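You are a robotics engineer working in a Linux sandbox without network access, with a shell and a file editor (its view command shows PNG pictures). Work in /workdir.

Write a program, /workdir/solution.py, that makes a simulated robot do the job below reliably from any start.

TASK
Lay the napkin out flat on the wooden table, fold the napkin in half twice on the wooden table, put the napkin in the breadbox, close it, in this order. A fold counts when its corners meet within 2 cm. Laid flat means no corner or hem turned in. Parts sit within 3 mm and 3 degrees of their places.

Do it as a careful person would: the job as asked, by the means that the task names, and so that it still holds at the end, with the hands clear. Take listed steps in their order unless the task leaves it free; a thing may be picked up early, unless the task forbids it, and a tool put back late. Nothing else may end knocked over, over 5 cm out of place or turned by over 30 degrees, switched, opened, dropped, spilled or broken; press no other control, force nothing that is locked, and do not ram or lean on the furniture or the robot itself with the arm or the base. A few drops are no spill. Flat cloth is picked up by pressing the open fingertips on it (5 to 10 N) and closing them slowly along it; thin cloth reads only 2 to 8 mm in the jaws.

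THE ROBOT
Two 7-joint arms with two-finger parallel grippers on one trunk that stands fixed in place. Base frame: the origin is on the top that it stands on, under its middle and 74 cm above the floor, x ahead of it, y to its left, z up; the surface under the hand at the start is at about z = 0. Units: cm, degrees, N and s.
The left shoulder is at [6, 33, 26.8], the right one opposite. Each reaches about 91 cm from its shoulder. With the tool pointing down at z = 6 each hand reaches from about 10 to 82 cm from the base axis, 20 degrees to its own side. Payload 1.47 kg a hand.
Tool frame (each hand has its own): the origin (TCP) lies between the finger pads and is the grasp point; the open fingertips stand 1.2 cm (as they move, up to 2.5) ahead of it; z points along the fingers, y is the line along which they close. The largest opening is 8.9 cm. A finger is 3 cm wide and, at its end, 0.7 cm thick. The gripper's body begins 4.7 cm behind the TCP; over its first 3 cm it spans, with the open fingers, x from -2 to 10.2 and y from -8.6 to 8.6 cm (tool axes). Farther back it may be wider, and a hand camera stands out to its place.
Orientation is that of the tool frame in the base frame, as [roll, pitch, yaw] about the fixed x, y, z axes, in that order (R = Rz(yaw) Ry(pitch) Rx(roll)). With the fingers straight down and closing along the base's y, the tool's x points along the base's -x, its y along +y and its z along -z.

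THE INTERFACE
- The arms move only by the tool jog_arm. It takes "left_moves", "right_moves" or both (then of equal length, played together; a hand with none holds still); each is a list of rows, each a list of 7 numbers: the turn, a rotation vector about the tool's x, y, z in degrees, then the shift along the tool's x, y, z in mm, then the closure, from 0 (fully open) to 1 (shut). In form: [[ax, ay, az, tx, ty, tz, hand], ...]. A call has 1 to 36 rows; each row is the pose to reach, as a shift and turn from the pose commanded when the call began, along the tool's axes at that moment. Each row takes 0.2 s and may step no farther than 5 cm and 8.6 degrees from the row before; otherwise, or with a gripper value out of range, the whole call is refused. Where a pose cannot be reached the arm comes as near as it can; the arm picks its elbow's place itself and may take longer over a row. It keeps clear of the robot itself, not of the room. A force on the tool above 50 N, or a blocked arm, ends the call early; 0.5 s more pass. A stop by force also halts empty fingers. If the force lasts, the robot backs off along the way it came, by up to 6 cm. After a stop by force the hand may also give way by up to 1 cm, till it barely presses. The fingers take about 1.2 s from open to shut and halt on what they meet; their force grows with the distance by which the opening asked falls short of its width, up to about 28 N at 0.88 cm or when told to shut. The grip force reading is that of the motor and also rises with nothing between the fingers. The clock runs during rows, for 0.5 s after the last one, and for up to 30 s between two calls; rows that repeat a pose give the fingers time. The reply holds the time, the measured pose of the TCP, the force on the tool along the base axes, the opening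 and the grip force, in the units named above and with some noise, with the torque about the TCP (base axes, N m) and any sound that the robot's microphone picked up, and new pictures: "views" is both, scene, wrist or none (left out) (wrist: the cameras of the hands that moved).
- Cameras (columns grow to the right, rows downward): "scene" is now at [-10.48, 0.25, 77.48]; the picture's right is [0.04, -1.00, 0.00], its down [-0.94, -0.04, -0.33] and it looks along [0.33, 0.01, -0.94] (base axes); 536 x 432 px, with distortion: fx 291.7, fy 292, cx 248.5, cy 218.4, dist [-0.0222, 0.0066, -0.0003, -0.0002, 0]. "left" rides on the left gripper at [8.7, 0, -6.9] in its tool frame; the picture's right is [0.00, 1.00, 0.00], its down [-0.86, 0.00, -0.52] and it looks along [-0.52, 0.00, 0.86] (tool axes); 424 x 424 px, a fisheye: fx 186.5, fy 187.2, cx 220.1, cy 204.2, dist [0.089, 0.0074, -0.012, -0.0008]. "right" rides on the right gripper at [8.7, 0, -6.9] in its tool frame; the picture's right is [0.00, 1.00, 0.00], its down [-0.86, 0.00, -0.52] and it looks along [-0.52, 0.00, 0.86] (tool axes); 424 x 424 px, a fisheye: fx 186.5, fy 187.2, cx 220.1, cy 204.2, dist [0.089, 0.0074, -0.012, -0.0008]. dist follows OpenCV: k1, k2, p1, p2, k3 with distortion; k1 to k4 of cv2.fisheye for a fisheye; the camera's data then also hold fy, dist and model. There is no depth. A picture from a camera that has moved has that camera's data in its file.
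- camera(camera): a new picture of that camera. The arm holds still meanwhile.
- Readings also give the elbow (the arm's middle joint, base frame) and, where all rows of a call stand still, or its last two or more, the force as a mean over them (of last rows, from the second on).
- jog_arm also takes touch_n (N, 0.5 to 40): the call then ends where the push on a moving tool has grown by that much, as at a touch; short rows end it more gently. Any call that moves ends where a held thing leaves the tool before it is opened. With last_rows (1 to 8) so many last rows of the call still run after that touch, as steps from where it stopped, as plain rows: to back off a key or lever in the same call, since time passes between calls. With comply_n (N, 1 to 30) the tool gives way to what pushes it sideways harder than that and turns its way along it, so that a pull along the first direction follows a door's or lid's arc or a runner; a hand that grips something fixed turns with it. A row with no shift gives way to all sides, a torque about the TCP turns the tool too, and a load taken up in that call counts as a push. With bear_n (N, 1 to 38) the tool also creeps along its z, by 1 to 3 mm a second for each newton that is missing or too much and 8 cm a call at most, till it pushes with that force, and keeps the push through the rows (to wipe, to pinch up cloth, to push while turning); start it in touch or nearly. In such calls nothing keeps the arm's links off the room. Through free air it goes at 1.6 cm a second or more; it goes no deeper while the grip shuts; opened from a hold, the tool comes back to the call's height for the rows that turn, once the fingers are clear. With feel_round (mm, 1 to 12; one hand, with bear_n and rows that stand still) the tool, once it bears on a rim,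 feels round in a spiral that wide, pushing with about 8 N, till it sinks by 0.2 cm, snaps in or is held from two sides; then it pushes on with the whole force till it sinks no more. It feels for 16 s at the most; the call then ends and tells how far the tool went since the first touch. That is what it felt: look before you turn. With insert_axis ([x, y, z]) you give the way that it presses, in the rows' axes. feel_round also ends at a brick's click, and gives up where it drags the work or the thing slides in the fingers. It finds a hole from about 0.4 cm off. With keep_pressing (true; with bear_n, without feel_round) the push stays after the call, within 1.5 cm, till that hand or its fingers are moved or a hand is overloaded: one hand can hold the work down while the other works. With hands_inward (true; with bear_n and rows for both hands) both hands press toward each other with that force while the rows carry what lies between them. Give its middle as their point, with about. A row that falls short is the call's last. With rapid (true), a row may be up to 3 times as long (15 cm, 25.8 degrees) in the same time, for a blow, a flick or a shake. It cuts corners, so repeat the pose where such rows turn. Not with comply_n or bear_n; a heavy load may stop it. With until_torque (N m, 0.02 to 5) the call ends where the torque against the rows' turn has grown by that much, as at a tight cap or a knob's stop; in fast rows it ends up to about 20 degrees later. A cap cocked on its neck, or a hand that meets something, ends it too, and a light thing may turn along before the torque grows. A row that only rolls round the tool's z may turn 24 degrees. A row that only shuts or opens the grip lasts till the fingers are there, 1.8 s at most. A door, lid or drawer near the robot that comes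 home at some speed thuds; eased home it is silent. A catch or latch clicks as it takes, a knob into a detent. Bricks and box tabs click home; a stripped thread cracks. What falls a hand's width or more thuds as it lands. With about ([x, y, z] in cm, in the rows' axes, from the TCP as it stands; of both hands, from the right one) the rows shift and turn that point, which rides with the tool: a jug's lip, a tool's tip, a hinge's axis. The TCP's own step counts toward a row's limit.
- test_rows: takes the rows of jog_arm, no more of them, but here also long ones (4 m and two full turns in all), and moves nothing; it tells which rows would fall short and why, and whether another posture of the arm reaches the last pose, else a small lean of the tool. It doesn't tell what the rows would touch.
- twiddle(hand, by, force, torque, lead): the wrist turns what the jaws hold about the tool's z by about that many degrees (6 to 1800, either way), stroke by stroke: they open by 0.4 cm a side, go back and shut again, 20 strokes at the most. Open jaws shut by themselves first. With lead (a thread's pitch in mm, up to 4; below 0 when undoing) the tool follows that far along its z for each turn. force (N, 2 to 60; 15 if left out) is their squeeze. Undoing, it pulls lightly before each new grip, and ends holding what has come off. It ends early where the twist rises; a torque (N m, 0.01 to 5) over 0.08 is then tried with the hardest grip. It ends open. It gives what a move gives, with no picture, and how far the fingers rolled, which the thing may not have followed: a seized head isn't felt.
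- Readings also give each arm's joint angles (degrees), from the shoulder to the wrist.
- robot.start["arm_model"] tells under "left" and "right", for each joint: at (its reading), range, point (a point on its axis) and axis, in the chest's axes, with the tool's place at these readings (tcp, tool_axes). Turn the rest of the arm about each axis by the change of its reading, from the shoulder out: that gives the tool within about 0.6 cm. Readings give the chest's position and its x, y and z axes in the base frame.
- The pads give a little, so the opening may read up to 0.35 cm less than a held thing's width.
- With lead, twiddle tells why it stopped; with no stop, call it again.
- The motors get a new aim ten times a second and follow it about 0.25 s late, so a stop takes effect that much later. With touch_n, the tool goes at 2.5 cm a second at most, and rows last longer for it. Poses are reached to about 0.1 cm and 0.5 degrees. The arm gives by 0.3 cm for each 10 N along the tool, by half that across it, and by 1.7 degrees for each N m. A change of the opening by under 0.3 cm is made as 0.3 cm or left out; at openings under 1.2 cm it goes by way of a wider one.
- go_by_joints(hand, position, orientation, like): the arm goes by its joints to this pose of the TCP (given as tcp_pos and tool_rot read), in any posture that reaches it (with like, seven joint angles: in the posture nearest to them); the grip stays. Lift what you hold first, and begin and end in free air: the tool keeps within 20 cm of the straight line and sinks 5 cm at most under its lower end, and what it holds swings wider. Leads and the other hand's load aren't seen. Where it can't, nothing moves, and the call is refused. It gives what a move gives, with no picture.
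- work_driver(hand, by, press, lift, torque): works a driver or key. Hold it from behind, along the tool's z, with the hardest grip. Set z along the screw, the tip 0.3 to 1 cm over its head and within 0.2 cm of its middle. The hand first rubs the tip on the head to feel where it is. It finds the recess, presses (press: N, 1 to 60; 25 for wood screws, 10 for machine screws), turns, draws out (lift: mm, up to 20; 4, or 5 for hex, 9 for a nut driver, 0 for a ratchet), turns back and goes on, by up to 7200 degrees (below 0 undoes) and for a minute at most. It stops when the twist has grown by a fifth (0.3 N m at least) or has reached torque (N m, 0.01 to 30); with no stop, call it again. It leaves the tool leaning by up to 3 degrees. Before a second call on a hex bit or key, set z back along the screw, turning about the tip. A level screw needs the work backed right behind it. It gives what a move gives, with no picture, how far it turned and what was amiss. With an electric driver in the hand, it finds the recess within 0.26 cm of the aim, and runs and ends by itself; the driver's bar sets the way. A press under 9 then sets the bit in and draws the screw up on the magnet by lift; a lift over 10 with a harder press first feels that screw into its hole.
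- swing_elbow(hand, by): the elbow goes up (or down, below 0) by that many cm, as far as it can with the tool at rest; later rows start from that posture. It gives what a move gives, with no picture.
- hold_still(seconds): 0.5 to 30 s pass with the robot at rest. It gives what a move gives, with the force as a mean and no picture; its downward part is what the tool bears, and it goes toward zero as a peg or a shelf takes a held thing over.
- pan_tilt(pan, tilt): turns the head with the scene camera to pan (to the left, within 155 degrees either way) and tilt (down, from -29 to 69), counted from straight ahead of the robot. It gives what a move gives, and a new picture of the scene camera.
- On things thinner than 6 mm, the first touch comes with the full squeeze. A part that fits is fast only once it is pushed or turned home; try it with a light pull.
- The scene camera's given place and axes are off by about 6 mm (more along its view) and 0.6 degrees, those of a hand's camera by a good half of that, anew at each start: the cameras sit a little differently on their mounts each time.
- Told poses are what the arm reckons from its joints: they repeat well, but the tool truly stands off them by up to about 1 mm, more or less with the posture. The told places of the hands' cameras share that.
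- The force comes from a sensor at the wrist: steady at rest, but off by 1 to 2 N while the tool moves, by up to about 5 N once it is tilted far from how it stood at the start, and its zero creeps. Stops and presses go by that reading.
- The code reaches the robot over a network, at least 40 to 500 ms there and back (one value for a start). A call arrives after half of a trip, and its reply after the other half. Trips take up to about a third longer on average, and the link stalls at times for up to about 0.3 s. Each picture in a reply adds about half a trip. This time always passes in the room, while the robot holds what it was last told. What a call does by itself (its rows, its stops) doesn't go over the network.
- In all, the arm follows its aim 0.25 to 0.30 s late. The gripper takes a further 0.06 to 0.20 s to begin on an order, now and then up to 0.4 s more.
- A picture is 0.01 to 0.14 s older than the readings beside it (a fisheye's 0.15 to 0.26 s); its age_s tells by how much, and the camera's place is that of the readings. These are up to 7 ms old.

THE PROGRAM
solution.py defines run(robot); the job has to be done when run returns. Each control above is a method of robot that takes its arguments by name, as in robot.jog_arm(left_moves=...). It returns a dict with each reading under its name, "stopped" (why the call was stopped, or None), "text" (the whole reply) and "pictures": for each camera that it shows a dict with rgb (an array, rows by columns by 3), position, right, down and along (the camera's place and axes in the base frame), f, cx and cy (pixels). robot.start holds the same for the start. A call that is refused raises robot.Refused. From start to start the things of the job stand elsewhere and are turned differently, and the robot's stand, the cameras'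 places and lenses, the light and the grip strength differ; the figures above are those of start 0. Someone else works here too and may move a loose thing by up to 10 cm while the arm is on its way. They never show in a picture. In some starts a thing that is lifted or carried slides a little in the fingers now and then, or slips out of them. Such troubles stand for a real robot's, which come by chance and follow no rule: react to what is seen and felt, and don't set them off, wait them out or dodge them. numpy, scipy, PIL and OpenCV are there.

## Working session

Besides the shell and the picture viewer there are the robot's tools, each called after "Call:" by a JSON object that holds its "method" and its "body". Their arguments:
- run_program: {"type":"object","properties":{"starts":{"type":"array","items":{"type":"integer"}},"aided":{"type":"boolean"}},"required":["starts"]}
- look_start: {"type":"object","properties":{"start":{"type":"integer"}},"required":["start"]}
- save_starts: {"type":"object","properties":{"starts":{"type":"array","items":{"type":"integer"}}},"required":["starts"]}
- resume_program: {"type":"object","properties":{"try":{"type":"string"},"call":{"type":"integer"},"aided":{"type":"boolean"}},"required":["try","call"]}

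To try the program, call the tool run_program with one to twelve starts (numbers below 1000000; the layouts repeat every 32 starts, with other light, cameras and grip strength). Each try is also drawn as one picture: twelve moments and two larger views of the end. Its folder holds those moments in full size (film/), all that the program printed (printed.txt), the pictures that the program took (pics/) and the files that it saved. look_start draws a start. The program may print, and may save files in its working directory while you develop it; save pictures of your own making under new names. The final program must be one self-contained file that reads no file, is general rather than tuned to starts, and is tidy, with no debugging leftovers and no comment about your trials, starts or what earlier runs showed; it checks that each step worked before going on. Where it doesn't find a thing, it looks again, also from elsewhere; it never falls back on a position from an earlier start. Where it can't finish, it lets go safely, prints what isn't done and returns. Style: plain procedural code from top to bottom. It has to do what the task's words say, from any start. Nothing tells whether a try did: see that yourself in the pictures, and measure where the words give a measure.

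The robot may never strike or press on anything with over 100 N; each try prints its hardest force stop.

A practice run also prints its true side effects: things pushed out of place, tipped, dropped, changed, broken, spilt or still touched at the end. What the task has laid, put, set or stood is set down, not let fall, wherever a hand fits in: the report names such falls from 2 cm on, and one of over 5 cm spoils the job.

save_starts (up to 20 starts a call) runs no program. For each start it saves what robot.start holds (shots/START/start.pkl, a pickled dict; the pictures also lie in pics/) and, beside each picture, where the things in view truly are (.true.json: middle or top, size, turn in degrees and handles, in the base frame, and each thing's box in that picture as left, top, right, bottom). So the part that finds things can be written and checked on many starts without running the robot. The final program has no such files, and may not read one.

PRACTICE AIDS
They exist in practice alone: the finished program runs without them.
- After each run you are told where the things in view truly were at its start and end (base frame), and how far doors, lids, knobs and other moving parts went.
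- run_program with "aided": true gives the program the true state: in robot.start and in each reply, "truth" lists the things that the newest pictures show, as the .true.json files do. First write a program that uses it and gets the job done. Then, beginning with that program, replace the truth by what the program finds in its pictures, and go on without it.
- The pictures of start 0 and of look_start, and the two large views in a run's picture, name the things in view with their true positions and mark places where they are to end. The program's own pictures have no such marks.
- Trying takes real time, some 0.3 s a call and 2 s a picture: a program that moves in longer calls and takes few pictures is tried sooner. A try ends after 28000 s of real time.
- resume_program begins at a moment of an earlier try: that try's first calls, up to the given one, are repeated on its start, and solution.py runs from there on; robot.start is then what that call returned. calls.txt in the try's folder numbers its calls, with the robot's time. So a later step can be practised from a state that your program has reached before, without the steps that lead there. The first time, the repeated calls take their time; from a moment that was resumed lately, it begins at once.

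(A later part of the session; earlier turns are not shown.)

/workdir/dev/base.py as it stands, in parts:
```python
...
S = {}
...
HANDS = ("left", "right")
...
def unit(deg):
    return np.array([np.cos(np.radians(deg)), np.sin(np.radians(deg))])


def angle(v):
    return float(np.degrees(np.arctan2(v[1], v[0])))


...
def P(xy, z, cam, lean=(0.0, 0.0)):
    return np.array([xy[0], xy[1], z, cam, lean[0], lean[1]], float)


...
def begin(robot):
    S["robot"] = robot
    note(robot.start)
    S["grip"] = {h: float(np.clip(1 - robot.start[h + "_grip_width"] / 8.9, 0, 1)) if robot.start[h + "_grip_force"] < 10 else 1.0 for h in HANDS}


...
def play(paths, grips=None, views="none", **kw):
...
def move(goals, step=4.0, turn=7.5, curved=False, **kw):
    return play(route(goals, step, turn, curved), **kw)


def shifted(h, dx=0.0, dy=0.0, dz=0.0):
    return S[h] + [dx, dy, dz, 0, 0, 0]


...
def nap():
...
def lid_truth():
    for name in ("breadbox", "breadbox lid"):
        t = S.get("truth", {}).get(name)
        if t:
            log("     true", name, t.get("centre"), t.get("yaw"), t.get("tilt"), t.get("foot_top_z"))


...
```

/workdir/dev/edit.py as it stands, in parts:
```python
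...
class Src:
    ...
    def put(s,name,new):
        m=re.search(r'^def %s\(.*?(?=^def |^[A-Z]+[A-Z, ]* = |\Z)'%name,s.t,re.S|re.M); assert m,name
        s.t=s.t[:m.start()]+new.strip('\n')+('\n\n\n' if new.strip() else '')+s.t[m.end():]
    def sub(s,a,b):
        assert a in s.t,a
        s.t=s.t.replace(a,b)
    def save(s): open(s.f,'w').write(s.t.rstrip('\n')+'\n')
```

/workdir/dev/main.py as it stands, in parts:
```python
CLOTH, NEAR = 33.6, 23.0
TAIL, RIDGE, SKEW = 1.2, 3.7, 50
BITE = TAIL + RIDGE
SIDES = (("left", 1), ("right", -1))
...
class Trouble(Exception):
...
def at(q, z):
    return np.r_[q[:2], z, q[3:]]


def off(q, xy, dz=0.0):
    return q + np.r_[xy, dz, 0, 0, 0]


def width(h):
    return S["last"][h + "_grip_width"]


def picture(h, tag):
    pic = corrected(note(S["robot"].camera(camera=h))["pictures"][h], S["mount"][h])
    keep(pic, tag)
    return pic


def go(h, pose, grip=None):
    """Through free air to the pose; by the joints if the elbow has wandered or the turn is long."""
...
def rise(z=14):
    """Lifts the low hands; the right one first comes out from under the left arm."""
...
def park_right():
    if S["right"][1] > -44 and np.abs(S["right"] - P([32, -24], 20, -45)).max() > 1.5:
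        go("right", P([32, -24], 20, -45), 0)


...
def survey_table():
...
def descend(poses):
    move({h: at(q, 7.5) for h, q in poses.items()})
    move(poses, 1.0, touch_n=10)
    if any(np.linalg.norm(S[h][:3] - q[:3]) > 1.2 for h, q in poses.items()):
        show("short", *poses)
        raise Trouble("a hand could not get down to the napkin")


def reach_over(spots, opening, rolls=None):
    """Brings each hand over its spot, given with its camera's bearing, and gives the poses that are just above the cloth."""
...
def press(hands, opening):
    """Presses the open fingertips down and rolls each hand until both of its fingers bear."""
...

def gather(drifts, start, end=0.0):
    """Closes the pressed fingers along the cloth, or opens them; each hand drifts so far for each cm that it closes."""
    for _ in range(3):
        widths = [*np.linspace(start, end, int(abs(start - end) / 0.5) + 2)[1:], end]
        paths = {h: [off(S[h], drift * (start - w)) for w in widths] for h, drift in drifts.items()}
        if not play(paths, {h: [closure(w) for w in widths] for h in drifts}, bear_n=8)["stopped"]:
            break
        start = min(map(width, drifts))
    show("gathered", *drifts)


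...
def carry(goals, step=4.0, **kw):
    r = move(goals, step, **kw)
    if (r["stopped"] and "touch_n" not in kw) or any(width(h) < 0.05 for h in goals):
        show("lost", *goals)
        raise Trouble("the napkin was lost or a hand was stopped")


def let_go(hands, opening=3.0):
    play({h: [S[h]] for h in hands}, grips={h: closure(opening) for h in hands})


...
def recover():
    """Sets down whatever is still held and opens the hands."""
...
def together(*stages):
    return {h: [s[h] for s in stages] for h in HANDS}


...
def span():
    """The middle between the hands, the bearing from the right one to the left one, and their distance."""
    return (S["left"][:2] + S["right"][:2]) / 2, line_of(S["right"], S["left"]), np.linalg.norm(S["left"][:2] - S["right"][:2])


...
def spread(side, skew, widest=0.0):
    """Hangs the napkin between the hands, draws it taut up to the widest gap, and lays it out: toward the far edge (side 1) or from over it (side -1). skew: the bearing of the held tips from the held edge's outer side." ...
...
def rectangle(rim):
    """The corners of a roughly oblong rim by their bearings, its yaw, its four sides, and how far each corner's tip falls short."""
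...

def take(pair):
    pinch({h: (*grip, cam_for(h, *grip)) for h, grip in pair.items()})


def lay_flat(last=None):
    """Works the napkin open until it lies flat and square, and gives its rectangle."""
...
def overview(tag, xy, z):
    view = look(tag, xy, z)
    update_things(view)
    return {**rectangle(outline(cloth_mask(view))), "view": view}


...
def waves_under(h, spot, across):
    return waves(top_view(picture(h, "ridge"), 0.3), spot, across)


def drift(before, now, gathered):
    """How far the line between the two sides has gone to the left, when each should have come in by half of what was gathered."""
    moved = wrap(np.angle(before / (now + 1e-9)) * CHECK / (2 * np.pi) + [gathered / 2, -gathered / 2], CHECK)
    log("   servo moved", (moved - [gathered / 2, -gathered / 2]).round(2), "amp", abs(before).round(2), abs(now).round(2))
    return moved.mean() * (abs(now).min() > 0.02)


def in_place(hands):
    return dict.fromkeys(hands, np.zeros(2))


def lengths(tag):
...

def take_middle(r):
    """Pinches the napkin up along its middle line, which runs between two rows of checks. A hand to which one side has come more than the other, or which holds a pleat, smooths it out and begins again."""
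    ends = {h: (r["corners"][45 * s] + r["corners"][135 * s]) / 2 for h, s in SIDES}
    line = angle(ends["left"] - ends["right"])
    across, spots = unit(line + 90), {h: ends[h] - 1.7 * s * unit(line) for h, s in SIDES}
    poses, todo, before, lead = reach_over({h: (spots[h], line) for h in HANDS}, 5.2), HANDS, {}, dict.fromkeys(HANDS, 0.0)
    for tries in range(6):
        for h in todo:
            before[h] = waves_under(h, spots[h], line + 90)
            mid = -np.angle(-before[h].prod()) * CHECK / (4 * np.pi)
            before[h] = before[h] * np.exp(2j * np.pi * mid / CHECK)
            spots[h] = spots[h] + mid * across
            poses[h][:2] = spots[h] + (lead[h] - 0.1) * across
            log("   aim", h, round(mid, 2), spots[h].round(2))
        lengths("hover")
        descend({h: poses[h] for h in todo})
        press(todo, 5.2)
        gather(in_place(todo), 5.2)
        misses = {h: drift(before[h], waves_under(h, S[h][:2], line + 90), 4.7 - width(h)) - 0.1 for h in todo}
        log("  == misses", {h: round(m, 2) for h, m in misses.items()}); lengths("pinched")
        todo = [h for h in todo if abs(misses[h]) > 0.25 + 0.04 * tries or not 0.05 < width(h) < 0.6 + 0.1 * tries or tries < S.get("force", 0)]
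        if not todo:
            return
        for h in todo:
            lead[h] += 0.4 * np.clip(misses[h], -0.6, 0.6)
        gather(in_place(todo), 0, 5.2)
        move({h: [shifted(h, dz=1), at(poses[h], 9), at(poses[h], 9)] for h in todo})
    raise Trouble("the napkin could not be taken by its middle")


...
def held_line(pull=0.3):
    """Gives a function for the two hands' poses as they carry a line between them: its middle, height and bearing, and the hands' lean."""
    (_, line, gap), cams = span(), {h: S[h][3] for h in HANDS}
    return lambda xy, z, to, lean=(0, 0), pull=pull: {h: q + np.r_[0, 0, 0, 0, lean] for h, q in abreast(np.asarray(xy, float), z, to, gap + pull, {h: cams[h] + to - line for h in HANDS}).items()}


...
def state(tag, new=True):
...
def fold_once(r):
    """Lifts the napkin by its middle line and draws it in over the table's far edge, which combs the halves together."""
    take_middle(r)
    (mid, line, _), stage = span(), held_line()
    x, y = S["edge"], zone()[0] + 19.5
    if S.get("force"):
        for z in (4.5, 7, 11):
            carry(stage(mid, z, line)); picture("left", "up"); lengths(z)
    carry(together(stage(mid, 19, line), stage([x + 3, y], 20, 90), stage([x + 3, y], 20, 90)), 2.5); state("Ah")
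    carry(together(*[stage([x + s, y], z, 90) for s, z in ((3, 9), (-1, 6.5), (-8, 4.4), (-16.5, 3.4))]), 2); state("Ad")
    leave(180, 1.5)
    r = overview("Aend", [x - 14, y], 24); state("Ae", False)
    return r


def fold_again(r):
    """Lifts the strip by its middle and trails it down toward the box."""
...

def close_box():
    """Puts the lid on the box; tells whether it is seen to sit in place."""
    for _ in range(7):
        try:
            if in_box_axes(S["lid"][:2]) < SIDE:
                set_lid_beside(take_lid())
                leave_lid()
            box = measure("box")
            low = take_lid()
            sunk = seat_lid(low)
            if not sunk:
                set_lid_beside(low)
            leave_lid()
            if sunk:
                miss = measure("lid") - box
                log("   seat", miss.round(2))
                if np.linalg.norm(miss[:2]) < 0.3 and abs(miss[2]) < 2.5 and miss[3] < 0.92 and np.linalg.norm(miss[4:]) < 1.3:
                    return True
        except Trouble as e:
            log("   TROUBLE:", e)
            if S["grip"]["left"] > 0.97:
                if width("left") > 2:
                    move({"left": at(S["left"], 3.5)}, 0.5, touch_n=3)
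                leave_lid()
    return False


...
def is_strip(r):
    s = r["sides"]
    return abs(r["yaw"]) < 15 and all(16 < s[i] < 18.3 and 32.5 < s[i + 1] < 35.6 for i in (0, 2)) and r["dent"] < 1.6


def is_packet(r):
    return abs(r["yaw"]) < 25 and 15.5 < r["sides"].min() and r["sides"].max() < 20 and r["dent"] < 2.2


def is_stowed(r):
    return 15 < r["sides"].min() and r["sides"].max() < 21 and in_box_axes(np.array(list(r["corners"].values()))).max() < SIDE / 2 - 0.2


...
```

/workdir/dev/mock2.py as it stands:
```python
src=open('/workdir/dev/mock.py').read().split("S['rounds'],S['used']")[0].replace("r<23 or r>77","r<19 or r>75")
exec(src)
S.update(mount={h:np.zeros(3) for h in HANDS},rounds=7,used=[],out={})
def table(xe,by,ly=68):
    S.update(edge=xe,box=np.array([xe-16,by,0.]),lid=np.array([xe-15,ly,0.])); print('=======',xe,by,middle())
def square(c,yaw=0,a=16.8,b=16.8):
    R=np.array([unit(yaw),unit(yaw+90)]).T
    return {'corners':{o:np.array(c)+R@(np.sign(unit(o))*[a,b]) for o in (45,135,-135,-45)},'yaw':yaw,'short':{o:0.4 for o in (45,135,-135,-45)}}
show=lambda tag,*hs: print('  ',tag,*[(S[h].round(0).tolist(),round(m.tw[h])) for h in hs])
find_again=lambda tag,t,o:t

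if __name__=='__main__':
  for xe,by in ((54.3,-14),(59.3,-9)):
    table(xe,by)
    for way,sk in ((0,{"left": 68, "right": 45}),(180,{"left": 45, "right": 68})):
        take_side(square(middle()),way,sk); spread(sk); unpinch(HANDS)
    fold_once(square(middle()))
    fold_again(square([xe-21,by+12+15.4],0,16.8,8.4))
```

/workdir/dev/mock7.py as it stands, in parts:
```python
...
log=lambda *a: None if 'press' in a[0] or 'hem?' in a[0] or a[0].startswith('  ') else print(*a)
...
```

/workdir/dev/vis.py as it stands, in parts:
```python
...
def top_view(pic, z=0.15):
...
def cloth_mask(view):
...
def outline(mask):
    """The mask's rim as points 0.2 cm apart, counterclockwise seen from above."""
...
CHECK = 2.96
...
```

```bash
cd /workdir/dev; cat vis.py vbox.py; cat r15.py; cat build.sh; ls
```

```text
RES = 0.2
X0, X1, Y0, Y1 = -24.0, 72.0, -50.0, 100.0
GX, GY = np.meshgrid(np.arange(X1, X0, -RES), np.arange(Y1, Y0, -RES), indexing="ij")


def project(pic, pts):
    d = np.asarray(pts, float) - pic["position"]
    x, y, z = d @ pic["right"], d @ pic["down"], d @ pic["along"]
    k = pic["dist"]
    if pic["model"] == "fisheye":
        r = np.hypot(x, y) + 1e-9
        th = np.arctan2(r, z)
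        s = th * (1 + k[0] * th**2 + k[1] * th**4 + k[2] * th**6 + k[3] * th**8) / r
        a, b, ok = x * s, y * s, th < 1.06
    else:
        zz = np.maximum(z, 1e-3)
        x, y = x / zz, y / zz
        r2 = np.minimum(x * x + y * y, 4.0)
        s = 1 + k[0] * r2 + k[1] * r2**2 + k[4] * r2**3
        a = x * s + 2 * k[2] * x * y + k[3] * (r2 + 2 * x * x)
        b = y * s + k[2] * (r2 + 2 * y * y) + 2 * k[3] * x * y
        ok = z > 1
    u, v = pic["f"] * a + pic["cx"], pic["fy"] * b + pic["cy"]
    h, w = pic["rgb"].shape[:2]
    return u, v, ok & (u > 1) & (u < w - 2) & (v > 1) & (v < h - 2)


def to_xy(cols_rows):
    p = np.asarray(cols_rows, float)
    return np.stack([X1 - p[..., 1] * RES, Y1 - p[..., 0] * RES], -1)


def to_px(xy):
    p = np.asarray(xy, float)
    return np.stack([(Y1 - p[..., 1]) / RES, (X1 - p[..., 0]) / RES], -1)


def sample(img, xy):
    p = to_px(xy).astype(np.float32)
    q = p.reshape(-1, 1, 2) if p.ndim != 3 else p
    return cv2.remap(img.astype(np.float32), q[..., 0], q[..., 1], cv2.INTER_LINEAR).reshape(p.shape[:-1])


def disc(cm):
    n = 2 * int(round(cm / RES)) + 1
    return cv2.getStructuringElement(cv2.MORPH_ELLIPSE, (n, n))


def own_hand(pic):
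    """Pixels of a hand camera that show its own fingers or housing."""
    g = cv2.GaussianBlur(pic["rgb"].max(2).astype(np.float32), (0, 0), 0.8)
    hide = np.zeros(g.shape, np.uint8)
    if pic["model"] == "fisheye":
        hide[215:] = g[215:] < 0.36 * np.percentile(g[40:300, 100:330], 70)
        hide = cv2.dilate(cv2.morphologyEx(hide, cv2.MORPH_OPEN, np.ones((5, 5), np.uint8)), np.ones((5, 5), np.uint8))
        hide[322:] = 1
    return hide


def top_view(pic, z=0.15):
    u, v, ok = project(pic, np.stack([GX, GY, np.full_like(GX, z)], -1))
    u, v = u.astype(np.float32), v.astype(np.float32)
    ok &= cv2.remap(own_hand(pic), u, v, cv2.INTER_NEAREST) == 0
    src = pic["rgb"].astype(np.float32)
    rgb = cv2.GaussianBlur(cv2.remap(cv2.GaussianBlur(src, (0, 0), 0.5), u, v, cv2.INTER_LINEAR), (0, 0), 0.7)
    log = np.log(rgb + 2)
    red, yellow = log[..., 0] - log[..., 1], log[..., 1] - log[..., 2]
    on = ok & (GX > -10) & (GX < 52) & (GY > -45) & (GY < 80)
    bright = on & (log[..., 1] > np.percentile(log[..., 1][on], 30))
    wood = bright & (yellow > np.percentile(yellow[bright], 80) - 0.1)
    wood &= red < np.percentile(red[wood], 30) + 0.06
    return {"rgb": rgb, "ok": ok, "red": red - np.median(red[wood]), "yellow": yellow - np.median(yellow[wood]), "light": log[..., 1] - np.median(log[..., 1][wood]), "eye": np.array(pic["position"])}


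def cloth_mask(view):
    checks = (view["ok"] & (view["red"] > 0.36) & (view["yellow"] < -0.1 + 0.15 * view["red"])).astype(np.uint8)
    checks = cv2.morphologyEx(checks, cv2.MORPH_OPEN, np.ones((2, 2), np.uint8))
    if checks.sum() < 30:
        return np.zeros_like(checks)
    near = cv2.dilate(checks, disc(3.0)) > 0
    inner = (cv2.dilate(checks, disc(1.0)) > 0) & (cv2.erode(near.astype(np.uint8), disc(3.0)) > 0) | (checks > 0)
    cloth = np.median(view["yellow"][inner])
    wood = (view["ok"] & ~near & (view["yellow"] > cloth + 0.06) & (view["red"] < 0.09)).astype(np.float32)
    level = (cloth + (cv2.GaussianBlur(view["yellow"] * wood, (0, 0), 12)) / (cv2.GaussianBlur(wood, (0, 0), 12) + 1e-3)) / 2
    mask = (view["ok"] & near & ((view["yellow"] < level) & (GX < S.get("edge", X1) - 0.4) | (checks > 0))).astype(np.uint8)
    mask = cv2.morphologyEx(cv2.morphologyEx(mask, cv2.MORPH_CLOSE, disc(0.4)), cv2.MORPH_OPEN, np.ones((3, 3), np.uint8))
    n, labels = cv2.connectedComponents(mask)
    best = np.argmax(np.bincount(labels[checks > 0], minlength=n)[1:]) + 1
    rim = max(cv2.findContours((labels == best).astype(np.uint8), cv2.RETR_EXTERNAL, cv2.CHAIN_APPROX_NONE)[0], key=len)
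    return cv2.drawContours(np.zeros_like(mask), [rim], 0, 1, -1)


def outline(mask):
    """The mask's rim as points 0.2 cm apart, counterclockwise seen from above."""
    rims = cv2.findContours(mask, cv2.RETR_EXTERNAL, cv2.CHAIN_APPROX_NONE)[0]
    if not rims:
        return np.zeros((0, 2))
    p = to_xy(max(rims, key=len)[:, 0])
    if np.sum(p[:, 0] * np.roll(p[:, 1], -1) - p[:, 1] * np.roll(p[:, 0], -1)) < 0:
        p = p[::-1]
    p = (p + np.roll(p, 1, 0) + np.roll(p, -1, 0)) / 3
    p = np.vstack([p, p[:1]])
    s = np.r_[0, np.cumsum(np.linalg.norm(np.diff(p, axis=0), axis=1))]
    t = np.arange(0, s[-1], 0.2)
    return np.stack([np.interp(t, s, p[:, 0]), np.interp(t, s, p[:, 1])], -1)


CHECK = 2.96


def weave(view, mask, centres, spread=1.5):
    """Direction (modulo 90 degrees) and strength of the check pattern round each centre."""
    off = np.stack(np.meshgrid(*[np.arange(-3.2, 3.3, 0.4)] * 2), -1).reshape(-1, 2)
    pts = centres[:, None] + off
    w = sample(cv2.erode(mask, disc(0.2)), pts) * np.exp(-(off**2).sum(1) / (2 * spread**2))
    val = np.minimum(sample(view["red"], pts), 0.7)
    total = w.sum(1, keepdims=True) + 1e-6
    val = (val - (val * w).sum(1, keepdims=True) / total) * w / total
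    turns = np.arange(0, 180, 3.0)
    amp = np.abs(val @ np.exp(2j * np.pi / CHECK * off @ unit(turns)))
    both = np.sqrt(amp[:, :30] * amp[:, 30:]) + (amp[:, :30] + amp[:, 30:]) / 2
    return turns[both.argmax(1)], both.max(1)


def survey(view, mask):
    """The rim with, for each point, its heading, its bend, and whether it runs along the weave as a hem does."""
    o = outline(mask)
    ahead, behind = np.roll(o, -6, 0) - o, o - np.roll(o, 6, 0)
    heading = np.degrees(np.arctan2(*(ahead + behind).T[::-1]))
    ahead, behind = np.roll(o, -12, 0) - np.roll(o, -2, 0), np.roll(o, 2, 0) - np.roll(o, 12, 0)
    bend = wrap(np.degrees(np.arctan2(*ahead.T[::-1]) - np.arctan2(*behind.T[::-1])))
    grain, strength = weave(view, mask, o + 1.3 * unit(heading + 90).T)
    seen = sample(cv2.erode(view["ok"].astype(np.uint8), disc(0.6)), o) > 0.5
    skew = wrap(heading - grain, 90)
    return {"rim": o, "heading": heading, "bend": bend, "skew": skew, "strength": strength, "seen": seen, "hem": seen & (np.abs(skew) < 17) & (strength > 0.06)}


def hem_from(sv, i, way):
    """Index of the farthest rim point up to which a hem runs from the corner i."""
    n = len(sv["rim"])
    end, misses = i, 0
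    for k in range(6, min(190, n // 2)):
        j = (i + way * k) % n
        if sv["hem"][j]:
            end, misses = j, max(0, misses - 1)
        else:
            misses += 1
        if misses > 11 or (k > 12 and abs(sv["bend"][j]) > 50):
            break
    return end


def tips(sv, least=50):
    """Convex points of the rim, each with the two hems that leave it."""
    b, o = sv["bend"], sv["rim"]
    found = []
    for i in np.flatnonzero((b > least) & sv["seen"]):
        if b[i] < np.roll(b, 10 - i)[:21].max():
            continue
        ends = [hem_from(sv, i, way) for way in (1, -1)]
        found.append({"i": i, "at": o[i], "bend": b[i], "ends": ends, "runs": [float(np.linalg.norm(o[j] - o[i])) for j in ends],
                      "out": angle(o[i] - (o[(i + 12) % len(o)] + o[i - 12]) / 2)})
    return found


SIDE, RIM, PLATE, KNOB = 24.0, 5.0, 1.2, 3.0


def brown_mask(view):
    cloth = cv2.dilate(cloth_mask(view), disc(0.4)) > 0
    brown = view["ok"] & ~cloth & (view["red"] > 0.035) & (view["red"] - 0.2 * view["light"] > 0.13) & (view["light"] < -0.1)
    return brown.astype(np.float32), view["ok"] & ~cloth


def find_square(view, top, near, within=12):
    """Best place of a brown square block of this height, as (score, [x, y, yaw]); the view is one of the table's plane."""
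    tone = 4 * np.clip(view["red"], 0, 0.3) - 0.5 * np.clip(view["light"], -1.6, 0.3)
    tone[view["yellow"] + view["red"] < -0.2] = 0
    tone[~brown_mask(view)[1]] = np.nan
    eye = view["eye"]
    along = np.linspace(-11, 11, 12)

    def score(centres, yaw):
        total = 0
        for k in range(4):
            n, t = unit(yaw + 90 * k), unit(yaw + 90 * k + 90)
            p = centres[:, None] + n * SIDE / 2 + along[:, None] * t
            z = np.where((eye[:2] - centres) @ n > SIDE / 2, 0, top)[:, None, None]
            p = eye[:2] + (p - eye[:2]) * eye[2] / (eye[2] - z)
            total = total + np.nan_to_num(np.clip(sample(tone, p - 0.7 * n) - sample(tone, p + 0.7 * n), -0.3, 0.6), nan=0.1).mean(1) / 4
        return total

    best = (0.0, np.r_[near[:2], 0.0])
    for reach, step, turns in ((within, 1.0, np.arange(-45, 45, 5.0)), (1, 0.2, np.arange(-4, 4.1, 1))):
        grid = best[1][:2] + np.stack(np.meshgrid(*[np.arange(-reach, reach + 0.01, step)] * 2), -1).reshape(-1, 2)
        for yaw in best[1][2] + turns:
            s = score(grid, yaw)
            if s.max() > best[0]:
                best = (float(s.max()), np.r_[grid[s.argmax()], wrap(yaw, 90)])
    return best


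def find_knob(view, near=None, reach=14):
    """The grey spot with brown wood all round it, as (score, place)."""
    def ring(img, inner, outer):
        kernel = disc(outer).astype(np.float32)
        if inner:
            m = int(round((outer - inner) / RES))
            kernel[m:-m, m:-m] -= disc(inner)
        return cv2.filter2D(img.astype(np.float32), -1, kernel / kernel.sum())
    brown, seen = brown_mask(view)
    grey = np.where(view["ok"], np.clip(-(view["red"] + 0.5 * view["yellow"]) * 5 + 0.2, 0, 1), 0)
    around = ring(brown, 2.6, 6.0) / (ring(view["ok"], 2.6, 6.0) + 0.05)
    score = ring(grey, 0, 1.6) * np.clip((around - 0.45) / 0.3, 0, 1)
    if near is not None:
        score = score * (np.hypot(GX - near[0], GY - near[1]) < reach)
    i = np.unravel_index(score.argmax(), score.shape)
    w = grey * (np.hypot(GX - GX[i], GY - GY[i]) < 2.4) + 1e-12
    return float(score[i]), np.array([(GX * w).sum(), (GY * w).sum()]) / w.sum()


def far_edge(view, y0, y1):
    """Where the table ends between these two y, or None."""
    cols = (GY[0] > y0) & (GY[0] < y1)
    bare = view["ok"] & (cloth_mask(view) == 0)
    step = 0
    for level in (view["light"], 2 * view["yellow"]):
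        level = np.where(bare, level, np.nan)[:, cols]
        step = step + np.nan_to_num(np.minimum(np.abs(np.roll(level, -4, 0) - np.roll(level, 4, 0)), 0.6)).mean(1) * (GX[:, 0] > 40)
    w = np.maximum(step - 0.6 * step.max(), 0) * (np.abs(GX[:, 0] - GX[step.argmax(), 0]) < 2)
    return float(w @ GX[:, 0] / w.sum()) if step.max() > 0.15 else None


def fit_square(pic, centre, yaw, z):
    """Fits a square's top to its edges in the picture: x, y, yaw, height and the slopes along x and y, or None."""
    logs = np.log(cv2.GaussianBlur(pic["rgb"].astype(np.float32), (0, 0), 0.7) + 2)
    tone = 3 * (logs[..., 0] - logs[..., 1]) - logs[..., 1]
    tone[cv2.dilate(own_hand(pic), np.ones((3, 3), np.uint8)) > 0] = np.nan
    eye = np.array(pic["position"])
    fit = np.array([*centre, yaw, z, 0.0, 0.0])
    for reach in (2.4, 1.2, 0.8, 0.8):
        d = np.linspace(-reach, reach, 49)
        rows, gaps, sides = [], [], []
        for k in range(4):
            n, t = unit(fit[2] + 90 * k), unit(fit[2] + 90 * k + 90)
            for s in np.linspace(-10.5, 10.5, 22):
                p = n * (SIDE / 2 + d[:, None, None]) + t * (s + np.linspace(-0.4, 0.4, 5)[:, None])
                u, v, ok = project(pic, np.dstack([p + fit[:2], fit[3] + p @ np.radians(fit[4:])]))
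                line = np.where(ok, cv2.remap(tone, u.astype(np.float32), v.astype(np.float32), cv2.INTER_LINEAR), np.nan).mean(1)
                lo, hi = np.flatnonzero(np.r_[True, np.isnan(line[:24])])[-1], 24 + np.flatnonzero(np.r_[np.isnan(line[24:]), True])[0]
                if lo > 19 or hi < 30:
                    continue
                rise = line[lo:hi] - line[hi - 3:hi].mean()
                inside = np.flatnonzero(rise > 0.45)
                if len(inside) < 3 or inside[-1] > len(rise) - 5:
                    continue
                j = inside[-1] + np.argmax(rise[inside[-1]:] < 0.3)
                edge = np.interp(0.3, rise[[j, j - 1]], d[lo:hi][[j, j - 1]])
                p = n * SIDE / 2 + t * s
                lever = n @ (p + fit[:2] - eye[:2]) / (eye[2] - fit[3])
                weight = 1 / (1 + max(lever, 0.5) ** 2)
                rows.append(weight * np.array([*n, -np.radians(s), lever, *(lever * np.radians(p))]))
                gaps.append(weight * edge)
                sides.append(k)
        if np.sum(np.bincount(sides, minlength=4) >= 5) < 3:
            return None
        rows, gaps, w = np.array(rows), np.array(gaps), np.ones(len(gaps))
        prior = np.diag([0, 0, 0, 0.05, 0.015, 0.015]) * (reach / 0.8) ** 2
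        for _ in range(6):
            step = np.linalg.lstsq(np.vstack([rows * w[:, None], prior]), np.r_[gaps * w, prior @ (np.r_[fit[:3], z, 0, 0] - fit)], rcond=None)[0]
            miss = np.abs(gaps - rows @ step)
            w = 1 / np.sqrt(1 + (miss / (2 * np.median(miss) + 0.005)) ** 2)
        fit = fit + step
    return fit if np.median(miss) < 0.05 else None


def mount_error(pic):
    """How far a hand camera truly sits from its told place (right, down, along), from the outlines of its own open fingertips."""
    edges = [((x, 4.44, 1.2), (0, -0.7, 0.7)) for x in np.linspace(-1.1, 1.0, 8)]
    edges += [((1.5, y, 1.2), (0.7, 0, 0.7)) for y in np.linspace(4.65, 4.95, 8)]
    edges += [((1.5, 5.14, z), (0.4, 0.9, 0)) for z in np.linspace(0.2, 0.9, 8)]
    at, out = (np.vstack([a, a * [1, -1, 1]]) for a in np.array(edges).transpose(1, 0, 2))
    tool = np.array([[0, 1, 0], [-0.856, 0, -0.517], [-0.517, 0, 0.856]])
    lens = {**pic, "position": np.zeros(3), "right": np.eye(3)[0], "down": np.eye(3)[1], "along": np.eye(3)[2]}
    grey = np.minimum(pic["rgb"].max(2), np.percentile(pic["rgb"].max(2)[230:270, 180:260], 30)).astype(np.float32)
    best = np.zeros(3)
    for reach, gap, blur in ((1.4, 0.2, 1.5), (0.3, 0.1, 1.0), (0.08, 0.1, 1.0)):
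        img = cv2.GaussianBlur(grey, (0, 0), blur)
        grid = best + np.stack(np.meshgrid(*[np.linspace(-reach, reach, 15)] * 3), -1).reshape(-1, 3)
        score = 0
        for side in (1, -1):
            u, v, _ = project(lens, (at + side * gap * out - [8.7, 0, -6.9]) @ tool.T - grid[:, None])
            score = score + side * cv2.remap(img, u.astype(np.float32), v.astype(np.float32), cv2.INTER_LINEAR).mean(1)
        best = grid[score.argmax()]
    return best - MOUNT_BIAS, score.max() / grey.max()


MOUNT_BIAS = np.array([0.02, -0.19, 0.42])


def corrected(pic, error):
    return {**pic, "position": np.array(pic["position"]) + error @ np.array([pic["right"], pic["down"], pic["along"]])}


def run(robot):
    restore(robot)
    S["force"] = 3
    r = rectangle(find_napkin("u")["rim"])
    r["short"] = dict.fromkeys(CORNERS, 0.0)
    k = np.array(S["truth"]["napkin"]["own_corners"])[:, :2]
    square_up({**r, "corners": {c: k[np.argmax(k @ unit(c))] for c in CORNERS}})
    r = rectangle(find_napkin("u")["rim"])
    r = fold_once(r); log("strip", is_strip(r))
    r = fold_again(r); log("packet", is_packet(r))
    r = stow(r); log("stowed", is_stowed(r))
    log("CLOSED", close_box())
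    rise(18)
cd /workdir/dev; cat base.py vis.py vbox.py main.py "$@" > ../solution.py; python -c "import ast;ast.parse(open('/workdir/solution.py').read())"
base.py
base_v1.py
base_v4.py
brief.sh
build.sh
corner.py
e1.py
e2.py
e3.py
e4.py
e5.py
e6.py
e7.py
e8.py
e9.py
edit.py
flatv.py
hems.py
main.py
main_v1.py
main_v2.py
main_v3.py
main_v4.py
main_v5.py
main_v6.py
main_v7.py
mkres.py
mock.py
mock2.py
mock3.py
mock4.py
mock5.py
mock6.py
mock7.py
mock8.py
mont.py
pol.py
r1.py
r10.py
r11.py
r12.py
r13.py
r14.py
r15.py
r2.py
r3.py
r4.py
r5.py
r6.py
r7.py
r8.py
r9.py
raw.py
res.py
stages.py
stg.py
t_edge.py
t_sq.py
tip.py
tools.py
vbox.py
vbox_v1.py
vis.py
x.py
```

```bash
cd /workdir/dev; sed -n '/^def stow/,/^def in_box_axes/p' main_v7.py; sed -n '/^def press/,/^def outward/p' main_v7.py; cd ../runs; ls -d 04[5-9]* 05*; grep -E "==|Cp|gathered|pinch" 047_start0/log.txt | tail -30
```

```text
def stow(r):
    """Takes the folded napkin by the very edge of its last fold and draws it into the box over the left rim."""
    ends = {"left": r["corners"][-45], "right": r["corners"][-135]}
    line, opening = angle(ends["left"] - ends["right"]), 2.4
    inward = unit(line + 90)
    reach_down({h: (ends[h] - 1.7 * s * unit(line) - 0.2 * inward, line + 90 - 90 * s) for h, s in SIDES}, opening, dict.fromkeys(HANDS, -7 * inward))
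    play({h: [S[h]] * 6 for h in HANDS}, bear_n=6)
    widths = [2.0, 1.6, 1.2, 0.8, 0.4, 0, 0, 0]
    play({h: [off(S[h], inward * (opening - w) * 0.45) for w in widths] for h in HANDS}, grips={h: [closure(w) for w in widths] for h in HANDS}, bear_n=6); state("Cp")
    if min(map(width, HANDS)) < 0.1:
        let_go(HANDS, opening)
        raise Trouble("the folded napkin's edge was missed")
    (mid, line, _), stage = span(), held_line(0.2)
    box, yaw = S["box"][:2], S["box"][2]
    left = unit(yaw + 90)
    carry(together(stage(mid - 0.3 * left, 5.5, line), stage(box + 14.5 * left, 8.5, yaw), stage(box + 10 * left, 8.7, yaw)), 2); state("Cr")
    carry(together(*[stage(box + s * left, z, yaw, lean * left) for s, z, lean in ((4, 7, 4), (-3, 4.6, 10), (-8, 3.5, 12), (-8, 3.5, 12))]), 2); state("Cd")
    let_go(HANDS, 1.8)
    move({h: shifted(h, dy=1.5, dz=12) for h in HANDS}, 2.5)
    go("left", P(box - [4, 0], 19, 0), 0)
    pic = picture("left", "Cend"); nap(); lid_truth()
    return rectangle(outline(cloth_mask(top_view(pic, 1.0))))


def in_box_axes(xy):
def press(hands, force, half):
    """Presses the fingertips down, half apart from the middle, and rolls each hand until both of its fingers bear."""
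    rest, roll = S["last"], dict.fromkeys(hands, 0.0)
    for rows in (6, 3, 3, 3, 3):
        r = play({h: [S[h] + np.r_[0, 0, 0, 0, roll[h] * unit(S[h][3] + 90)]] * rows for h in hands}, bear_n=force)
        shares = {}
        for h in hands:
            f, m = (np.subtract(r[h + key], rest[h + key]) for key in ("_force", "_moment"))
            shares[h] = (100 * np.array([-m[1], m[0]]) - 2.3 * f[:2]) @ unit(S[h][3] + 90) / max(f[2], 3) / half
            roll[h] = -2.8 / half * np.clip(shares[h], -1, 1)
        log("     press", *(f"{h} {shares[h]:.2f} z {S[h][2]:.2f}" for h in hands))
        if max(map(abs, shares.values())) < 0.45:
            break


def pinch(tips, ridge=RIDGE, tail=TAIL, force=8, step=0.0):
    """tips: for each hand, a tip of the cloth, the bearing in which it points, and the bearing of the hand's camera. The outer finger presses on the tip and draws it to the inner one."""
    reach_down({h: (xy - unit(out) * (tail + ridge / 2), cam) for h, (xy, out, cam) in tips.items()}, ridge, {h: unit(tips[h][1]) * np.degrees(step / ridge) for h in tips})
    press(tips, force, ridge / 2 + 0.35)
    widths = list(np.linspace(ridge, 0, 9)[1:]) + [0]
    play({h: [off(S[h], -unit(tips[h][1]) * (ridge - w) * 0.45) for w in widths] for h in tips}, grips={h: [closure(w) for w in widths] for h in tips}, bear_n=force)
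    show("pinch", *tips)
    S["out"].update({h: tips[h][1] - S[h][3] for h in tips})
    if any(width(h) < 0.1 for h in tips):
        nap()
        raise Trouble("a pinch came up empty")


def outward(h):
045_start8
046_start8
047_start0
048_start1
048_start10
048_start17
048_start28
048_start3
048_start5
049_start0
050_start0
  == Ap call 19 w 0.2 0.2 k0 [22.1 14.8  0.1] rel0 [[0.2, 34.4, 0.0], [29.5, 35.1, 0.0], [29.2, 0.9, 0.2]] top 1.5 max 45.9
  == Ah call 21 w 0.2 0.2 k0 [56.3  0.4  1. ] rel0 [[0.6, 33.9, 0.4], [0.6, 34.8, 0.3], [2.0, 0.9, 0.5]] top 18.4 max 34.8
  == Ad call 23 w 0.2 0.2 k0 [52.5  0.4  0.1] rel0 [[0.2, 34.2, 0.0], [0.4, 35.1, 0.0], [0.0, 0.9, 0.1]] top 2.3 max 35.1
  == Bg call 40 w 8.71 8.71 k0 [52.8  1.6  0.1] rel0 [[0.5, 31.8, 0.0], [0.8, 32.6, 0.0], [-0.1, 0.9, 0.1]] top 1.9 max 32.6
  == Bp call 42 w 0.81 0.76 k0 [52.9  5.2  0.1] rel0 [[0.5, 24.8, 0.0], [0.5, 25.4, 0.0], [-0.2, 0.9, 0.1]] top 3.9 max 25.4
  == Bh call 44 w 0.45 0.28 k0 [46.1 23.3  0.4] rel0 [[0.8, 0.8, 0.4], [1.0, 1.2, 0.4], [0.0, -0.7, 1.9]] top 17.1 max 2.6
  == Bd call 46 w 0.48 0.31 k0 [46.2 20.   0.1] rel0 [[1.3, -0.1, 0.0], [1.8, 0.2, 0.0], [0.3, -2.0, 0.0]] top 4.8 max 2.7
  == Cp call 61 w 0.39 0.28 k0 [46.3 19.8  0.1] rel0 [[1.3, -0.1, 0.0], [2.0, 0.0, 0.0], [0.3, -1.9, 0.0]] top 1.9 max 2.5
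  == Cr call 63 w 0.2 0.28 k0 [45.1 10.4  0.1] rel0 [[1.3, -0.1, 0.0], [2.0, 0.1, 0.0], [0.5, -1.9, 0.1]] top 7.1 max 2.5
  == Cd call 65 w 0.2 0.25 k0 [45.6 -6.3  0.7] rel0 [[1.1, 0.7, 0.0], [1.6, 0.9, 0.0], [0.6, -1.7, 0.0]] top 2.2 max 2.8
[pinch] call=91 t=618.4 real=844
[pinch] call=128 t=683.5 real=1053
```

```bash
cd /workdir/runs; tail -60 050_start0/log.txt | cut -c1-260; cat 050_start0/printed.txt | tail
```

```text
  == true pinched left w 0.28 off +1.75 long 25.4 k +2.8 | right w 0.45 off -0.78 long 29.1 k +2.9 |
[gathered] call=70 t=579.1 real=644
     right [36.4 17.   2.4 90.3  0.7 -0.4] force=[0.0, 0.2, 6.5] moment=[-0.03, 0.01, 0.0] grip_width=5.21 elbow=[20.39, -16.1, 46.59]
   aim right 0.0 [36.32 16.75]
  == true hover left w 0.28 off +1.78 long 25.3 k +3.1 | right w 5.15 off -1.08 long 29.1 k +3.2 |
     press right 0.25 z 2.39
[gathered] call=76 t=596.0 real=740
     right [36.2 17.   2.6 90.3 -0.6 -0.3] force=[-0.6, -0.1, 8.0] moment=[0.03, -0.03, 0.0] grip_width=0.39 elbow=[20.1, -16.18, 46.99]
   servo moved [-2.15  3.08] amp [0.03 0.03] [0.1 0.1]
  == misses {'right': np.float64(0.37)}
  == true pinched left w 0.28 off +1.77 long 25.4 k +3.0 | right w 0.39 off -0.98 long 28.8 k +3.3 |
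   SHORT right 0.6483141531738599 [36.2 16.8  4.5 90.3  0.   0. ] [36.1 16.6  3.9 90.4  0.5  0.2] ["left joints allow a turn about the tool's z of: [240.0, -110.0]", "right joints allow a turn about the tool's z of: [240.0, -170.0]"]
  == true 4.5 left w 0.28 off +1.70 long 24.8 k +2.7 | right w 0.2 off -0.81 long 28.8 k +2.9 |
  == true 7 left w 0.28 off +1.62 long 22.0 k +2.6 | right w 0.2 off -0.62 long 26.3 k +2.7 |
  == true 11 left w 0.28 off +2.42 long 15.1 k +2.8 | right w 0.2 off -0.75 long 20.6 k +3.0 |
  == Ah call 85 w 0.28 0.2 k0 [57.4  0.7  3.1] rel0 [[-0.7, 34.2, 0.3], [1.9, 36.1, 3.5], [0.8, 2.8, -0.8]] top 19.2 max 36.3
  == Ad call 87 w 0.28 0.2 k0 [52.3  1.8  0.1] rel0 [[-2.8, 34.2, 0.0], [-4.7, 35.8, 0.0], [0.8, 2.1, 0.0]] top 2.6 max 36.1
[Aend] call=93 t=625.1 real=895
     napkin [[51.8, 1.7, 0.1], [49.4, 35.9, 0.1], [47.1, 37.7, 0.1], [52.6, 3.9, 0.1]] 0.48 2.7 apart [ 2.3  2.9 32.2 34.2 34.3 36.3]
   rect {45: [49.4, 37.0], 135: [34.1, 35.6], -135: [35.6, 0.9], -45: [52.5, 1.9]} yaw 4 sides [15.3 34.8 16.9 35.2] short [1.2 0.2 0.2 0.6] area 555 dent 1.1
  == Ae call 93 w 8.88 8.88 k0 [51.8  1.7  0.1] rel0 [[-2.4, 34.2, 0.0], [-4.7, 36.0, 0.0], [0.8, 2.2, 0.0]] top 2.7 max 36.3
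strip False
   spots {'left': array([49.23019837, 19.32662521]), 'right': array([36.54917172, 18.39152517])} 4.2
     press left 0.53 z 2.54 right 0.35 z 2.36
     press left 0.14 z 2.53 right 0.34 z 2.36
[gathered] call=101 t=644.8 real=952
     left [49.4 19.3  2.8  4.4  7.5  0.2] force=[-0.4, 0.1, 8.2] moment=[-0.03, -0.17, 0.01] grip_width=3.0 elbow=[21.09, 29.7, 52.22]
     right [ 36.8  18.5   2.7 184.1  -0.6  -0. ] force=[0.9, -0.5, 6.8] moment=[-0.03, -0.03, 0.0] grip_width=2.97 elbow=[17.5, -13.49, 46.19]
   servo moved [-1.09  1.09] amp [0.08 0.09] [0.09 0.09]
   servo moved [-1.52  1.41] amp [0.08 0.06] [0.12 0.13]
  == true hover w 8.57 8.65 off [-0.72  1.33] along [13.7 14.1 12.  14.5] across [-16.6  15.2  17.1 -14.4]
     press left 0.37 z 1.63 right -0.11 z 1.48
[gathered] call=109 t=665.1 real=1021
     left [49.3 19.4  2.9  4.1  7.4  0.7] force=[-1.6, 0.6, 9.1] moment=[-0.12, -0.11, 0.03] grip_width=1.04 elbow=[21.01, 29.8, 52.3]
     right [ 36.8  18.9   2.7 184.1  -0.7  -0.6] force=[0.3, -0.6, 8.9] moment=[0.07, -0.09, -0.05] grip_width=0.31 elbow=[18.0, -13.71, 46.12]
   servo moved [-4.84  4.59] amp [0.08 0.09] [0.04 0.07]
   servo moved [-6.07  5.56] amp [0.08 0.06] [0.11 0.12]
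  == misses {'left': np.float64(-0.12), 'right': np.float64(-0.26)}
  == true pinched w 1.04 0.31 off [-0.75  1.23] along [13.8 13.6 11.2 14.3] across [-12.9  11.4  13.3 -10.8]
  == Bp call 111 w 1.04 0.31 k0 [51.1  6.5  0.1] rel0 [[-1.2, 24.3, 0.0], [-3.6, 26.1, 0.0], [0.4, 2.1, 0.0]] top 4.4 max 26.3
   SHORT right 0.6422258231882068 [ 33.6  27.   18.5 181.9   0.   -1. ] [ 33.5  26.8  17.9 182.2   0.6  -0.5] ["left joints allow a turn about the tool's z of: [180.0, -160.0]", "right joints allow a turn about the tool's z of: [310.0, -70.0]"]
  == Bh call 113 w 1.04 0.31 k0 [43.2 26.5  0.1] rel0 [[0.9, 2.2, 1.6], [1.1, 2.4, 1.7], [3.4, -0.5, 3.4]] top 19.4 max 4.8
  == Bd call 115 w 1.04 0.31 k0 [39.6 23.1  0.1] rel0 [[4.0, 0.5, 0.1], [5.3, 0.2, 0.7], [7.4, -3.0, 0.2]] top 5.1 max 8.0
[Bend] call=122 t=687.8 real=1143
     napkin [[39.7, 23.1, 0.1], [43.6, 23.5, 0.2], [44.9, 23.1, 0.7], [47.0, 20.0, 0.3]] 0.26 2.5 apart [1.4 3.8 3.9 4.9 5.2 7.9]
   rect {45: [46.5, 24.0], 135: [29.1, 22.2], -135: [30.9, 4.0], -45: [47.6, 4.9]} yaw 3 sides [17.6 18.3 16.7 19.1] short [2.1 0.7 1.2 0.2] area 308 dent 1.7
  == Be call 122 w 8.88 8.88 k0 [39.7 23.1  0.1] rel0 [[3.9, 0.4, 0.1], [5.2, 0.0, 0.6], [7.3, -3.1, 0.2]] top 2.5 max 7.9
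packet True
     press left -0.56 z 2.72 right 0.74 z 2.65
     press left -0.55 z 2.70 right -0.07 z 2.62
     press left 0.54 z 2.70 right 0.00 z 2.62
     press left -0.10 z 2.69 right 0.02 z 2.62
[gathered] call=132 t=709.2 real=1226
     left [45.6  6.3  2.8  3.3  7.8 -2.8] force=[-0.6, -1.9, 7.7] moment=[-0.04, -0.15, 0.01] grip_width=0.81 elbow=[21.8, 25.9, 51.0]
     right [ 33.    6.    2.7 182.8   0.   -4.5] force=[0.6, -2.1, 6.6] moment=[0.09, -0.09, -0.03] grip_width=0.73 elbow=[14.79, -21.31, 52.82]
  == Cp call 133 w 0.81 0.73 k0 [39.8 23.1  0.1] rel0 [[4.0, 0.3, 0.0], [6.2, -1.0, 0.0], [7.4, -3.0, 0.1]] top 2.3 max 8.0
   STOPPED: stopped in row 4 (right hand): the held thing left the tool; the commanded pose is now the measured one ('left', array([45.,  3.,  7.,  2., 10., -0.]), [20.59, 26.3, 51.81], [19.3, 23.0, 16.9, 115.2, -1.3, 50.6, 38.4]) ('right', array([ 32.,   3., 
[lost] call=134 t=711.2 real=1242
     left [45.   3.4  6.7  2.2  9.6 -0. ] force=[-0.1, 1.1, -0.7] moment=[-0.15, -0.02, 0.04] grip_width=0.2 elbow=[20.59, 26.3, 51.81]
     right [ 32.1   2.9   6.9 182.3   0.1   0.5] force=[-0.3, -0.6, -0.2] moment=[0.12, -0.07, 0.0] grip_width=0.0 elbow=[12.2, -24.5, 54.59]
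  File "solution.py", line 1494, in run
    r = stow(r); log("stowed", is_stowed(r))
  File "solution.py", line 1308, in stow
    carry(together(stage(mid - 0.3 * left, 5.5, line), stage(box + 14.5 * left, 8.5, yaw), stage(box + 10 * left, 8.7, yaw)), 2); state("Cr")
    ~~~~~^^^^^^^^^^^^^^^^^^^^^^^^^^^^^^^^^^^^^^^^^^^^^^^^^^^^^^^^^^^^^^^^^^^^^^^^^^^^^^^^^^^^^^^^^^^^^^^^^^^^^^^^^^^^^^^^^^^^^^^
  File "solution.py", line 781, in carry
    raise Trouble("the napkin was lost or a hand was stopped")
<run_path>.Trouble: the napkin was lost or a hand was stopped
```

```bash
cd /workdir/dev; cp main.py main_v8.py; cat > /tmp/ed1.py <<'EOF'
from edit import Src
s=Src('main.py')
s.put('take_middle','''def take_middle(r):
    """Pinches the napkin up along its middle line, which runs between two rows of checks; the checks also show whether both sides came in alike."""
    ends = {h: (r["corners"][45 * s] + r["corners"][135 * s]) / 2 for h, s in SIDES}
    line = angle(ends["left"] - ends["right"])
    poses, before = reach_over({h: (ends[h] - 1.7 * s * unit(line), line) for h, s in SIDES}, 5.2), {}
    for h in HANDS:
        before[h] = waves_under(h, poses[h][:2], line + 90)
        mid = -np.angle(-before[h].prod()) * CHECK / (4 * np.pi)
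        before[h] = before[h] * np.exp(2j * np.pi * mid / CHECK)
        poses[h] = off(poses[h], mid * unit(line + 90))
        log("   aim", h, round(mid, 2), poses[h][:2].round(2))
    lengths("hover")
    descend(poses)
    press(HANDS, 5.2)
    gather(in_place(HANDS), 5.2)
    misses = [drift(before[h], waves_under(h, S[h][:2], line + 90), 4.7 - width(h)) for h in HANDS]
    log("  == misses", np.round(misses, 2)); lengths("pinched")
    if min(map(width, HANDS)) < 0.05 or max(map(abs, misses)) > 0.8:
        let_go(HANDS)
        raise Trouble("the napkin was not caught by its middle")
''')
s.sub('''    if S.get("force"):
        for z in (4.5, 7, 11):
            carry(stage(mid, z, line)); picture("left", "up"); lengths(z)
''','')
s.put('stow','''def take_fold(r):
    """Takes the folded napkin by the very edge of its last fold, so that its layers stay as they lie, and lifts that edge; bites deeper if it comes out."""
    for bite in (1.0, 1.3, 1.7, 1.3):
        ends = {"left": r["corners"][-45], "right": r["corners"][-135]}
        line, opening = angle(ends["left"] - ends["right"]), 1.4 + bite
        inward = unit(line + 90)
        descend(reach_over({h: (ends[h] - 1.7 * s * unit(line) + (bite - opening / 2) * inward, line + 90 - 90 * s) for h, s in SIDES}, opening, dict.fromkeys(HANDS, -7 * inward)))
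        play({h: [S[h]] * 6 for h in HANDS}, bear_n=6)
        gather(dict.fromkeys(HANDS, 0.45 * inward), opening, force=6); state("Cp")
        low = {h: at(S[h], 3.0) for h in HANDS}
        if min(map(width, HANDS)) > 0.05:
            mid, line, _ = span()
            move(held_line(0.2)(mid - 0.6 * inward, 6, line), 1.0); state("Cl")
            if min(map(width, HANDS)) > 0.05:
                return
            move(low, 1.0)
        log("   MISSED the fold", bite)
        let_go(HANDS, opening)
        r = overview("Cagain", (ends["left"] + ends["right"]) / 2 + [-4, 10], 18)
    raise Trouble("the folded napkin could not be picked up")


def stow(r):
    """Draws the folded napkin into the box over the left rim."""
    take_fold(r)
    box, yaw, stage = S["box"][:2], S["box"][2], held_line(0)
    left = unit(yaw + 90)
    carry(together(stage(box + 14.5 * left, 8.5, yaw), stage(box + 10 * left, 8.7, yaw)), 2); state("Cr")
    carry(together(*[stage(box + s * left, z, yaw, lean * left) for s, z, lean in ((4, 7, 4), (-3, 4.6, 10), (-8, 3.5, 12), (-8, 3.5, 12))]), 2); state("Cd")
    let_go(HANDS, 1.8)
    move({h: shifted(h, dy=1.5, dz=12) for h in HANDS}, 2.5)
    go("left", P(box - [4, 0], 19, 0), 0)
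    pic = picture("left", "Cend"); state("Ce", False); lid_truth()
    return rectangle(outline(cloth_mask(top_view(pic, 1.0))))
''')
s.sub('def gather(drifts, start, end=0.0):','def gather(drifts, start, end=0.0, force=8):')
s.sub('for h in drifts}, bear_n=8)["stopped"]','for h in drifts}, bear_n=force)["stopped"]')
s.sub('''                take(pair)
                spread(-1, SKEW)
''','''                take(pair)
                spread(-1, SKEW, (np.linalg.norm(pair["left"][0] - pair["right"][0]) < 31.5) * (CLOTH - 2 * BITE * unit(SKEW)[1]))
''')
s.save()
EOF
PYTHONPATH=. python /tmp/ed1.py
cat > r16.py <<'EOF'


def run(robot):
    begin(robot)
    S.update(rounds=20, real=2000, t0=time.time(), used=[], peek=True, out={})
    if not survey_table():
        print("not found")
        return
    try:
        while True:
            r = lay_flat()
            log("FLAT"); nap()
            try:
                r = fold_once(r); log("STRIP", is_strip(r))
                break
            except Trouble as e:
                log("   TROUBLE:", e)
                recover()
        r = fold_again(r); log("PACKET", is_packet(r))
        r = stow(r); log("STOWED", is_stowed(r))
    except Trouble as e:
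        log("   GAVE UP:", e)
        recover()
    rise()
    park_right()
    if time.time() - S["t0"] < 3000:
        log("CLOSED", close_box(2))
    rise(18); show("end")
EOF
sed -i 's/^def close_box():/def close_box(tries=7):/; s/    for _ in range(7):$/    for _ in range(tries):/' main.py; grep -n "range(tries)" main.py; sh build.sh r16.py; cat mock7.py; cat edit.py
```

```text
897:    for _ in range(tries):
exec(open('/workdir/dev/mock2.py').read().split("if __name__")[0])
log=lambda *a: None if 'press' in a[0] or 'hem?' in a[0] or a[0].startswith('  ') else print(*a)
S.update(out={})
m.pic=L('048_start28/k129_u08.pkl')['pic']; V=top_view(m.pic)
take_middle=(lambda f: lambda r: (lambda: None)() or _tm(r))(0); _tm=lambda r: descend(reach_over({h:((r["corners"][45*s]+r["corners"][135*s])/2-[0,1.7*s],90) for h,s in SIDES},5.2))
overview=lambda *a:(rise(),park_right())
for xe,by in ((54.3,-14),(59.3,-9),(59.3,-19),(54.3,-9)):
    table(xe,by); rise(); park_right()
    r=square(middle(),0,17.1,17.1); r['sides']=np.full(4,34.); print(lies_well(r))
    for t in ([-45],[]):
        p=open_hem(r,t); take(p); spread(-1,SKEW); rise(); park_right()
    try: inspect(r)
    except Exception as e: print('insp',repr(e))
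    fold_once({**r,'view':V}); fold_again({**square([xe-10.5,by+12+19.5],0,8.6,17.1),'view':V}); stow(square([xe-16,by+12+14.5],0,8.6,8.6))
import re
class Src:
    def __init__(s,f): s.f=f; s.t=open(f).read()
    def put(s,name,new):
        m=re.search(r'^def %s\(.*?(?=^def |^[A-Z]+[A-Z, ]* = |\Z)'%name,s.t,re.S|re.M); assert m,name
        s.t=s.t[:m.start()]+new.strip('\n')+('\n\n\n' if new.strip() else '')+s.t[m.end():]
    def sub(s,a,b):
        assert a in s.t,a
        s.t=s.t.replace(a,b)
    def save(s): open(s.f,'w').write(s.t.rstrip('\n')+'\n')
```

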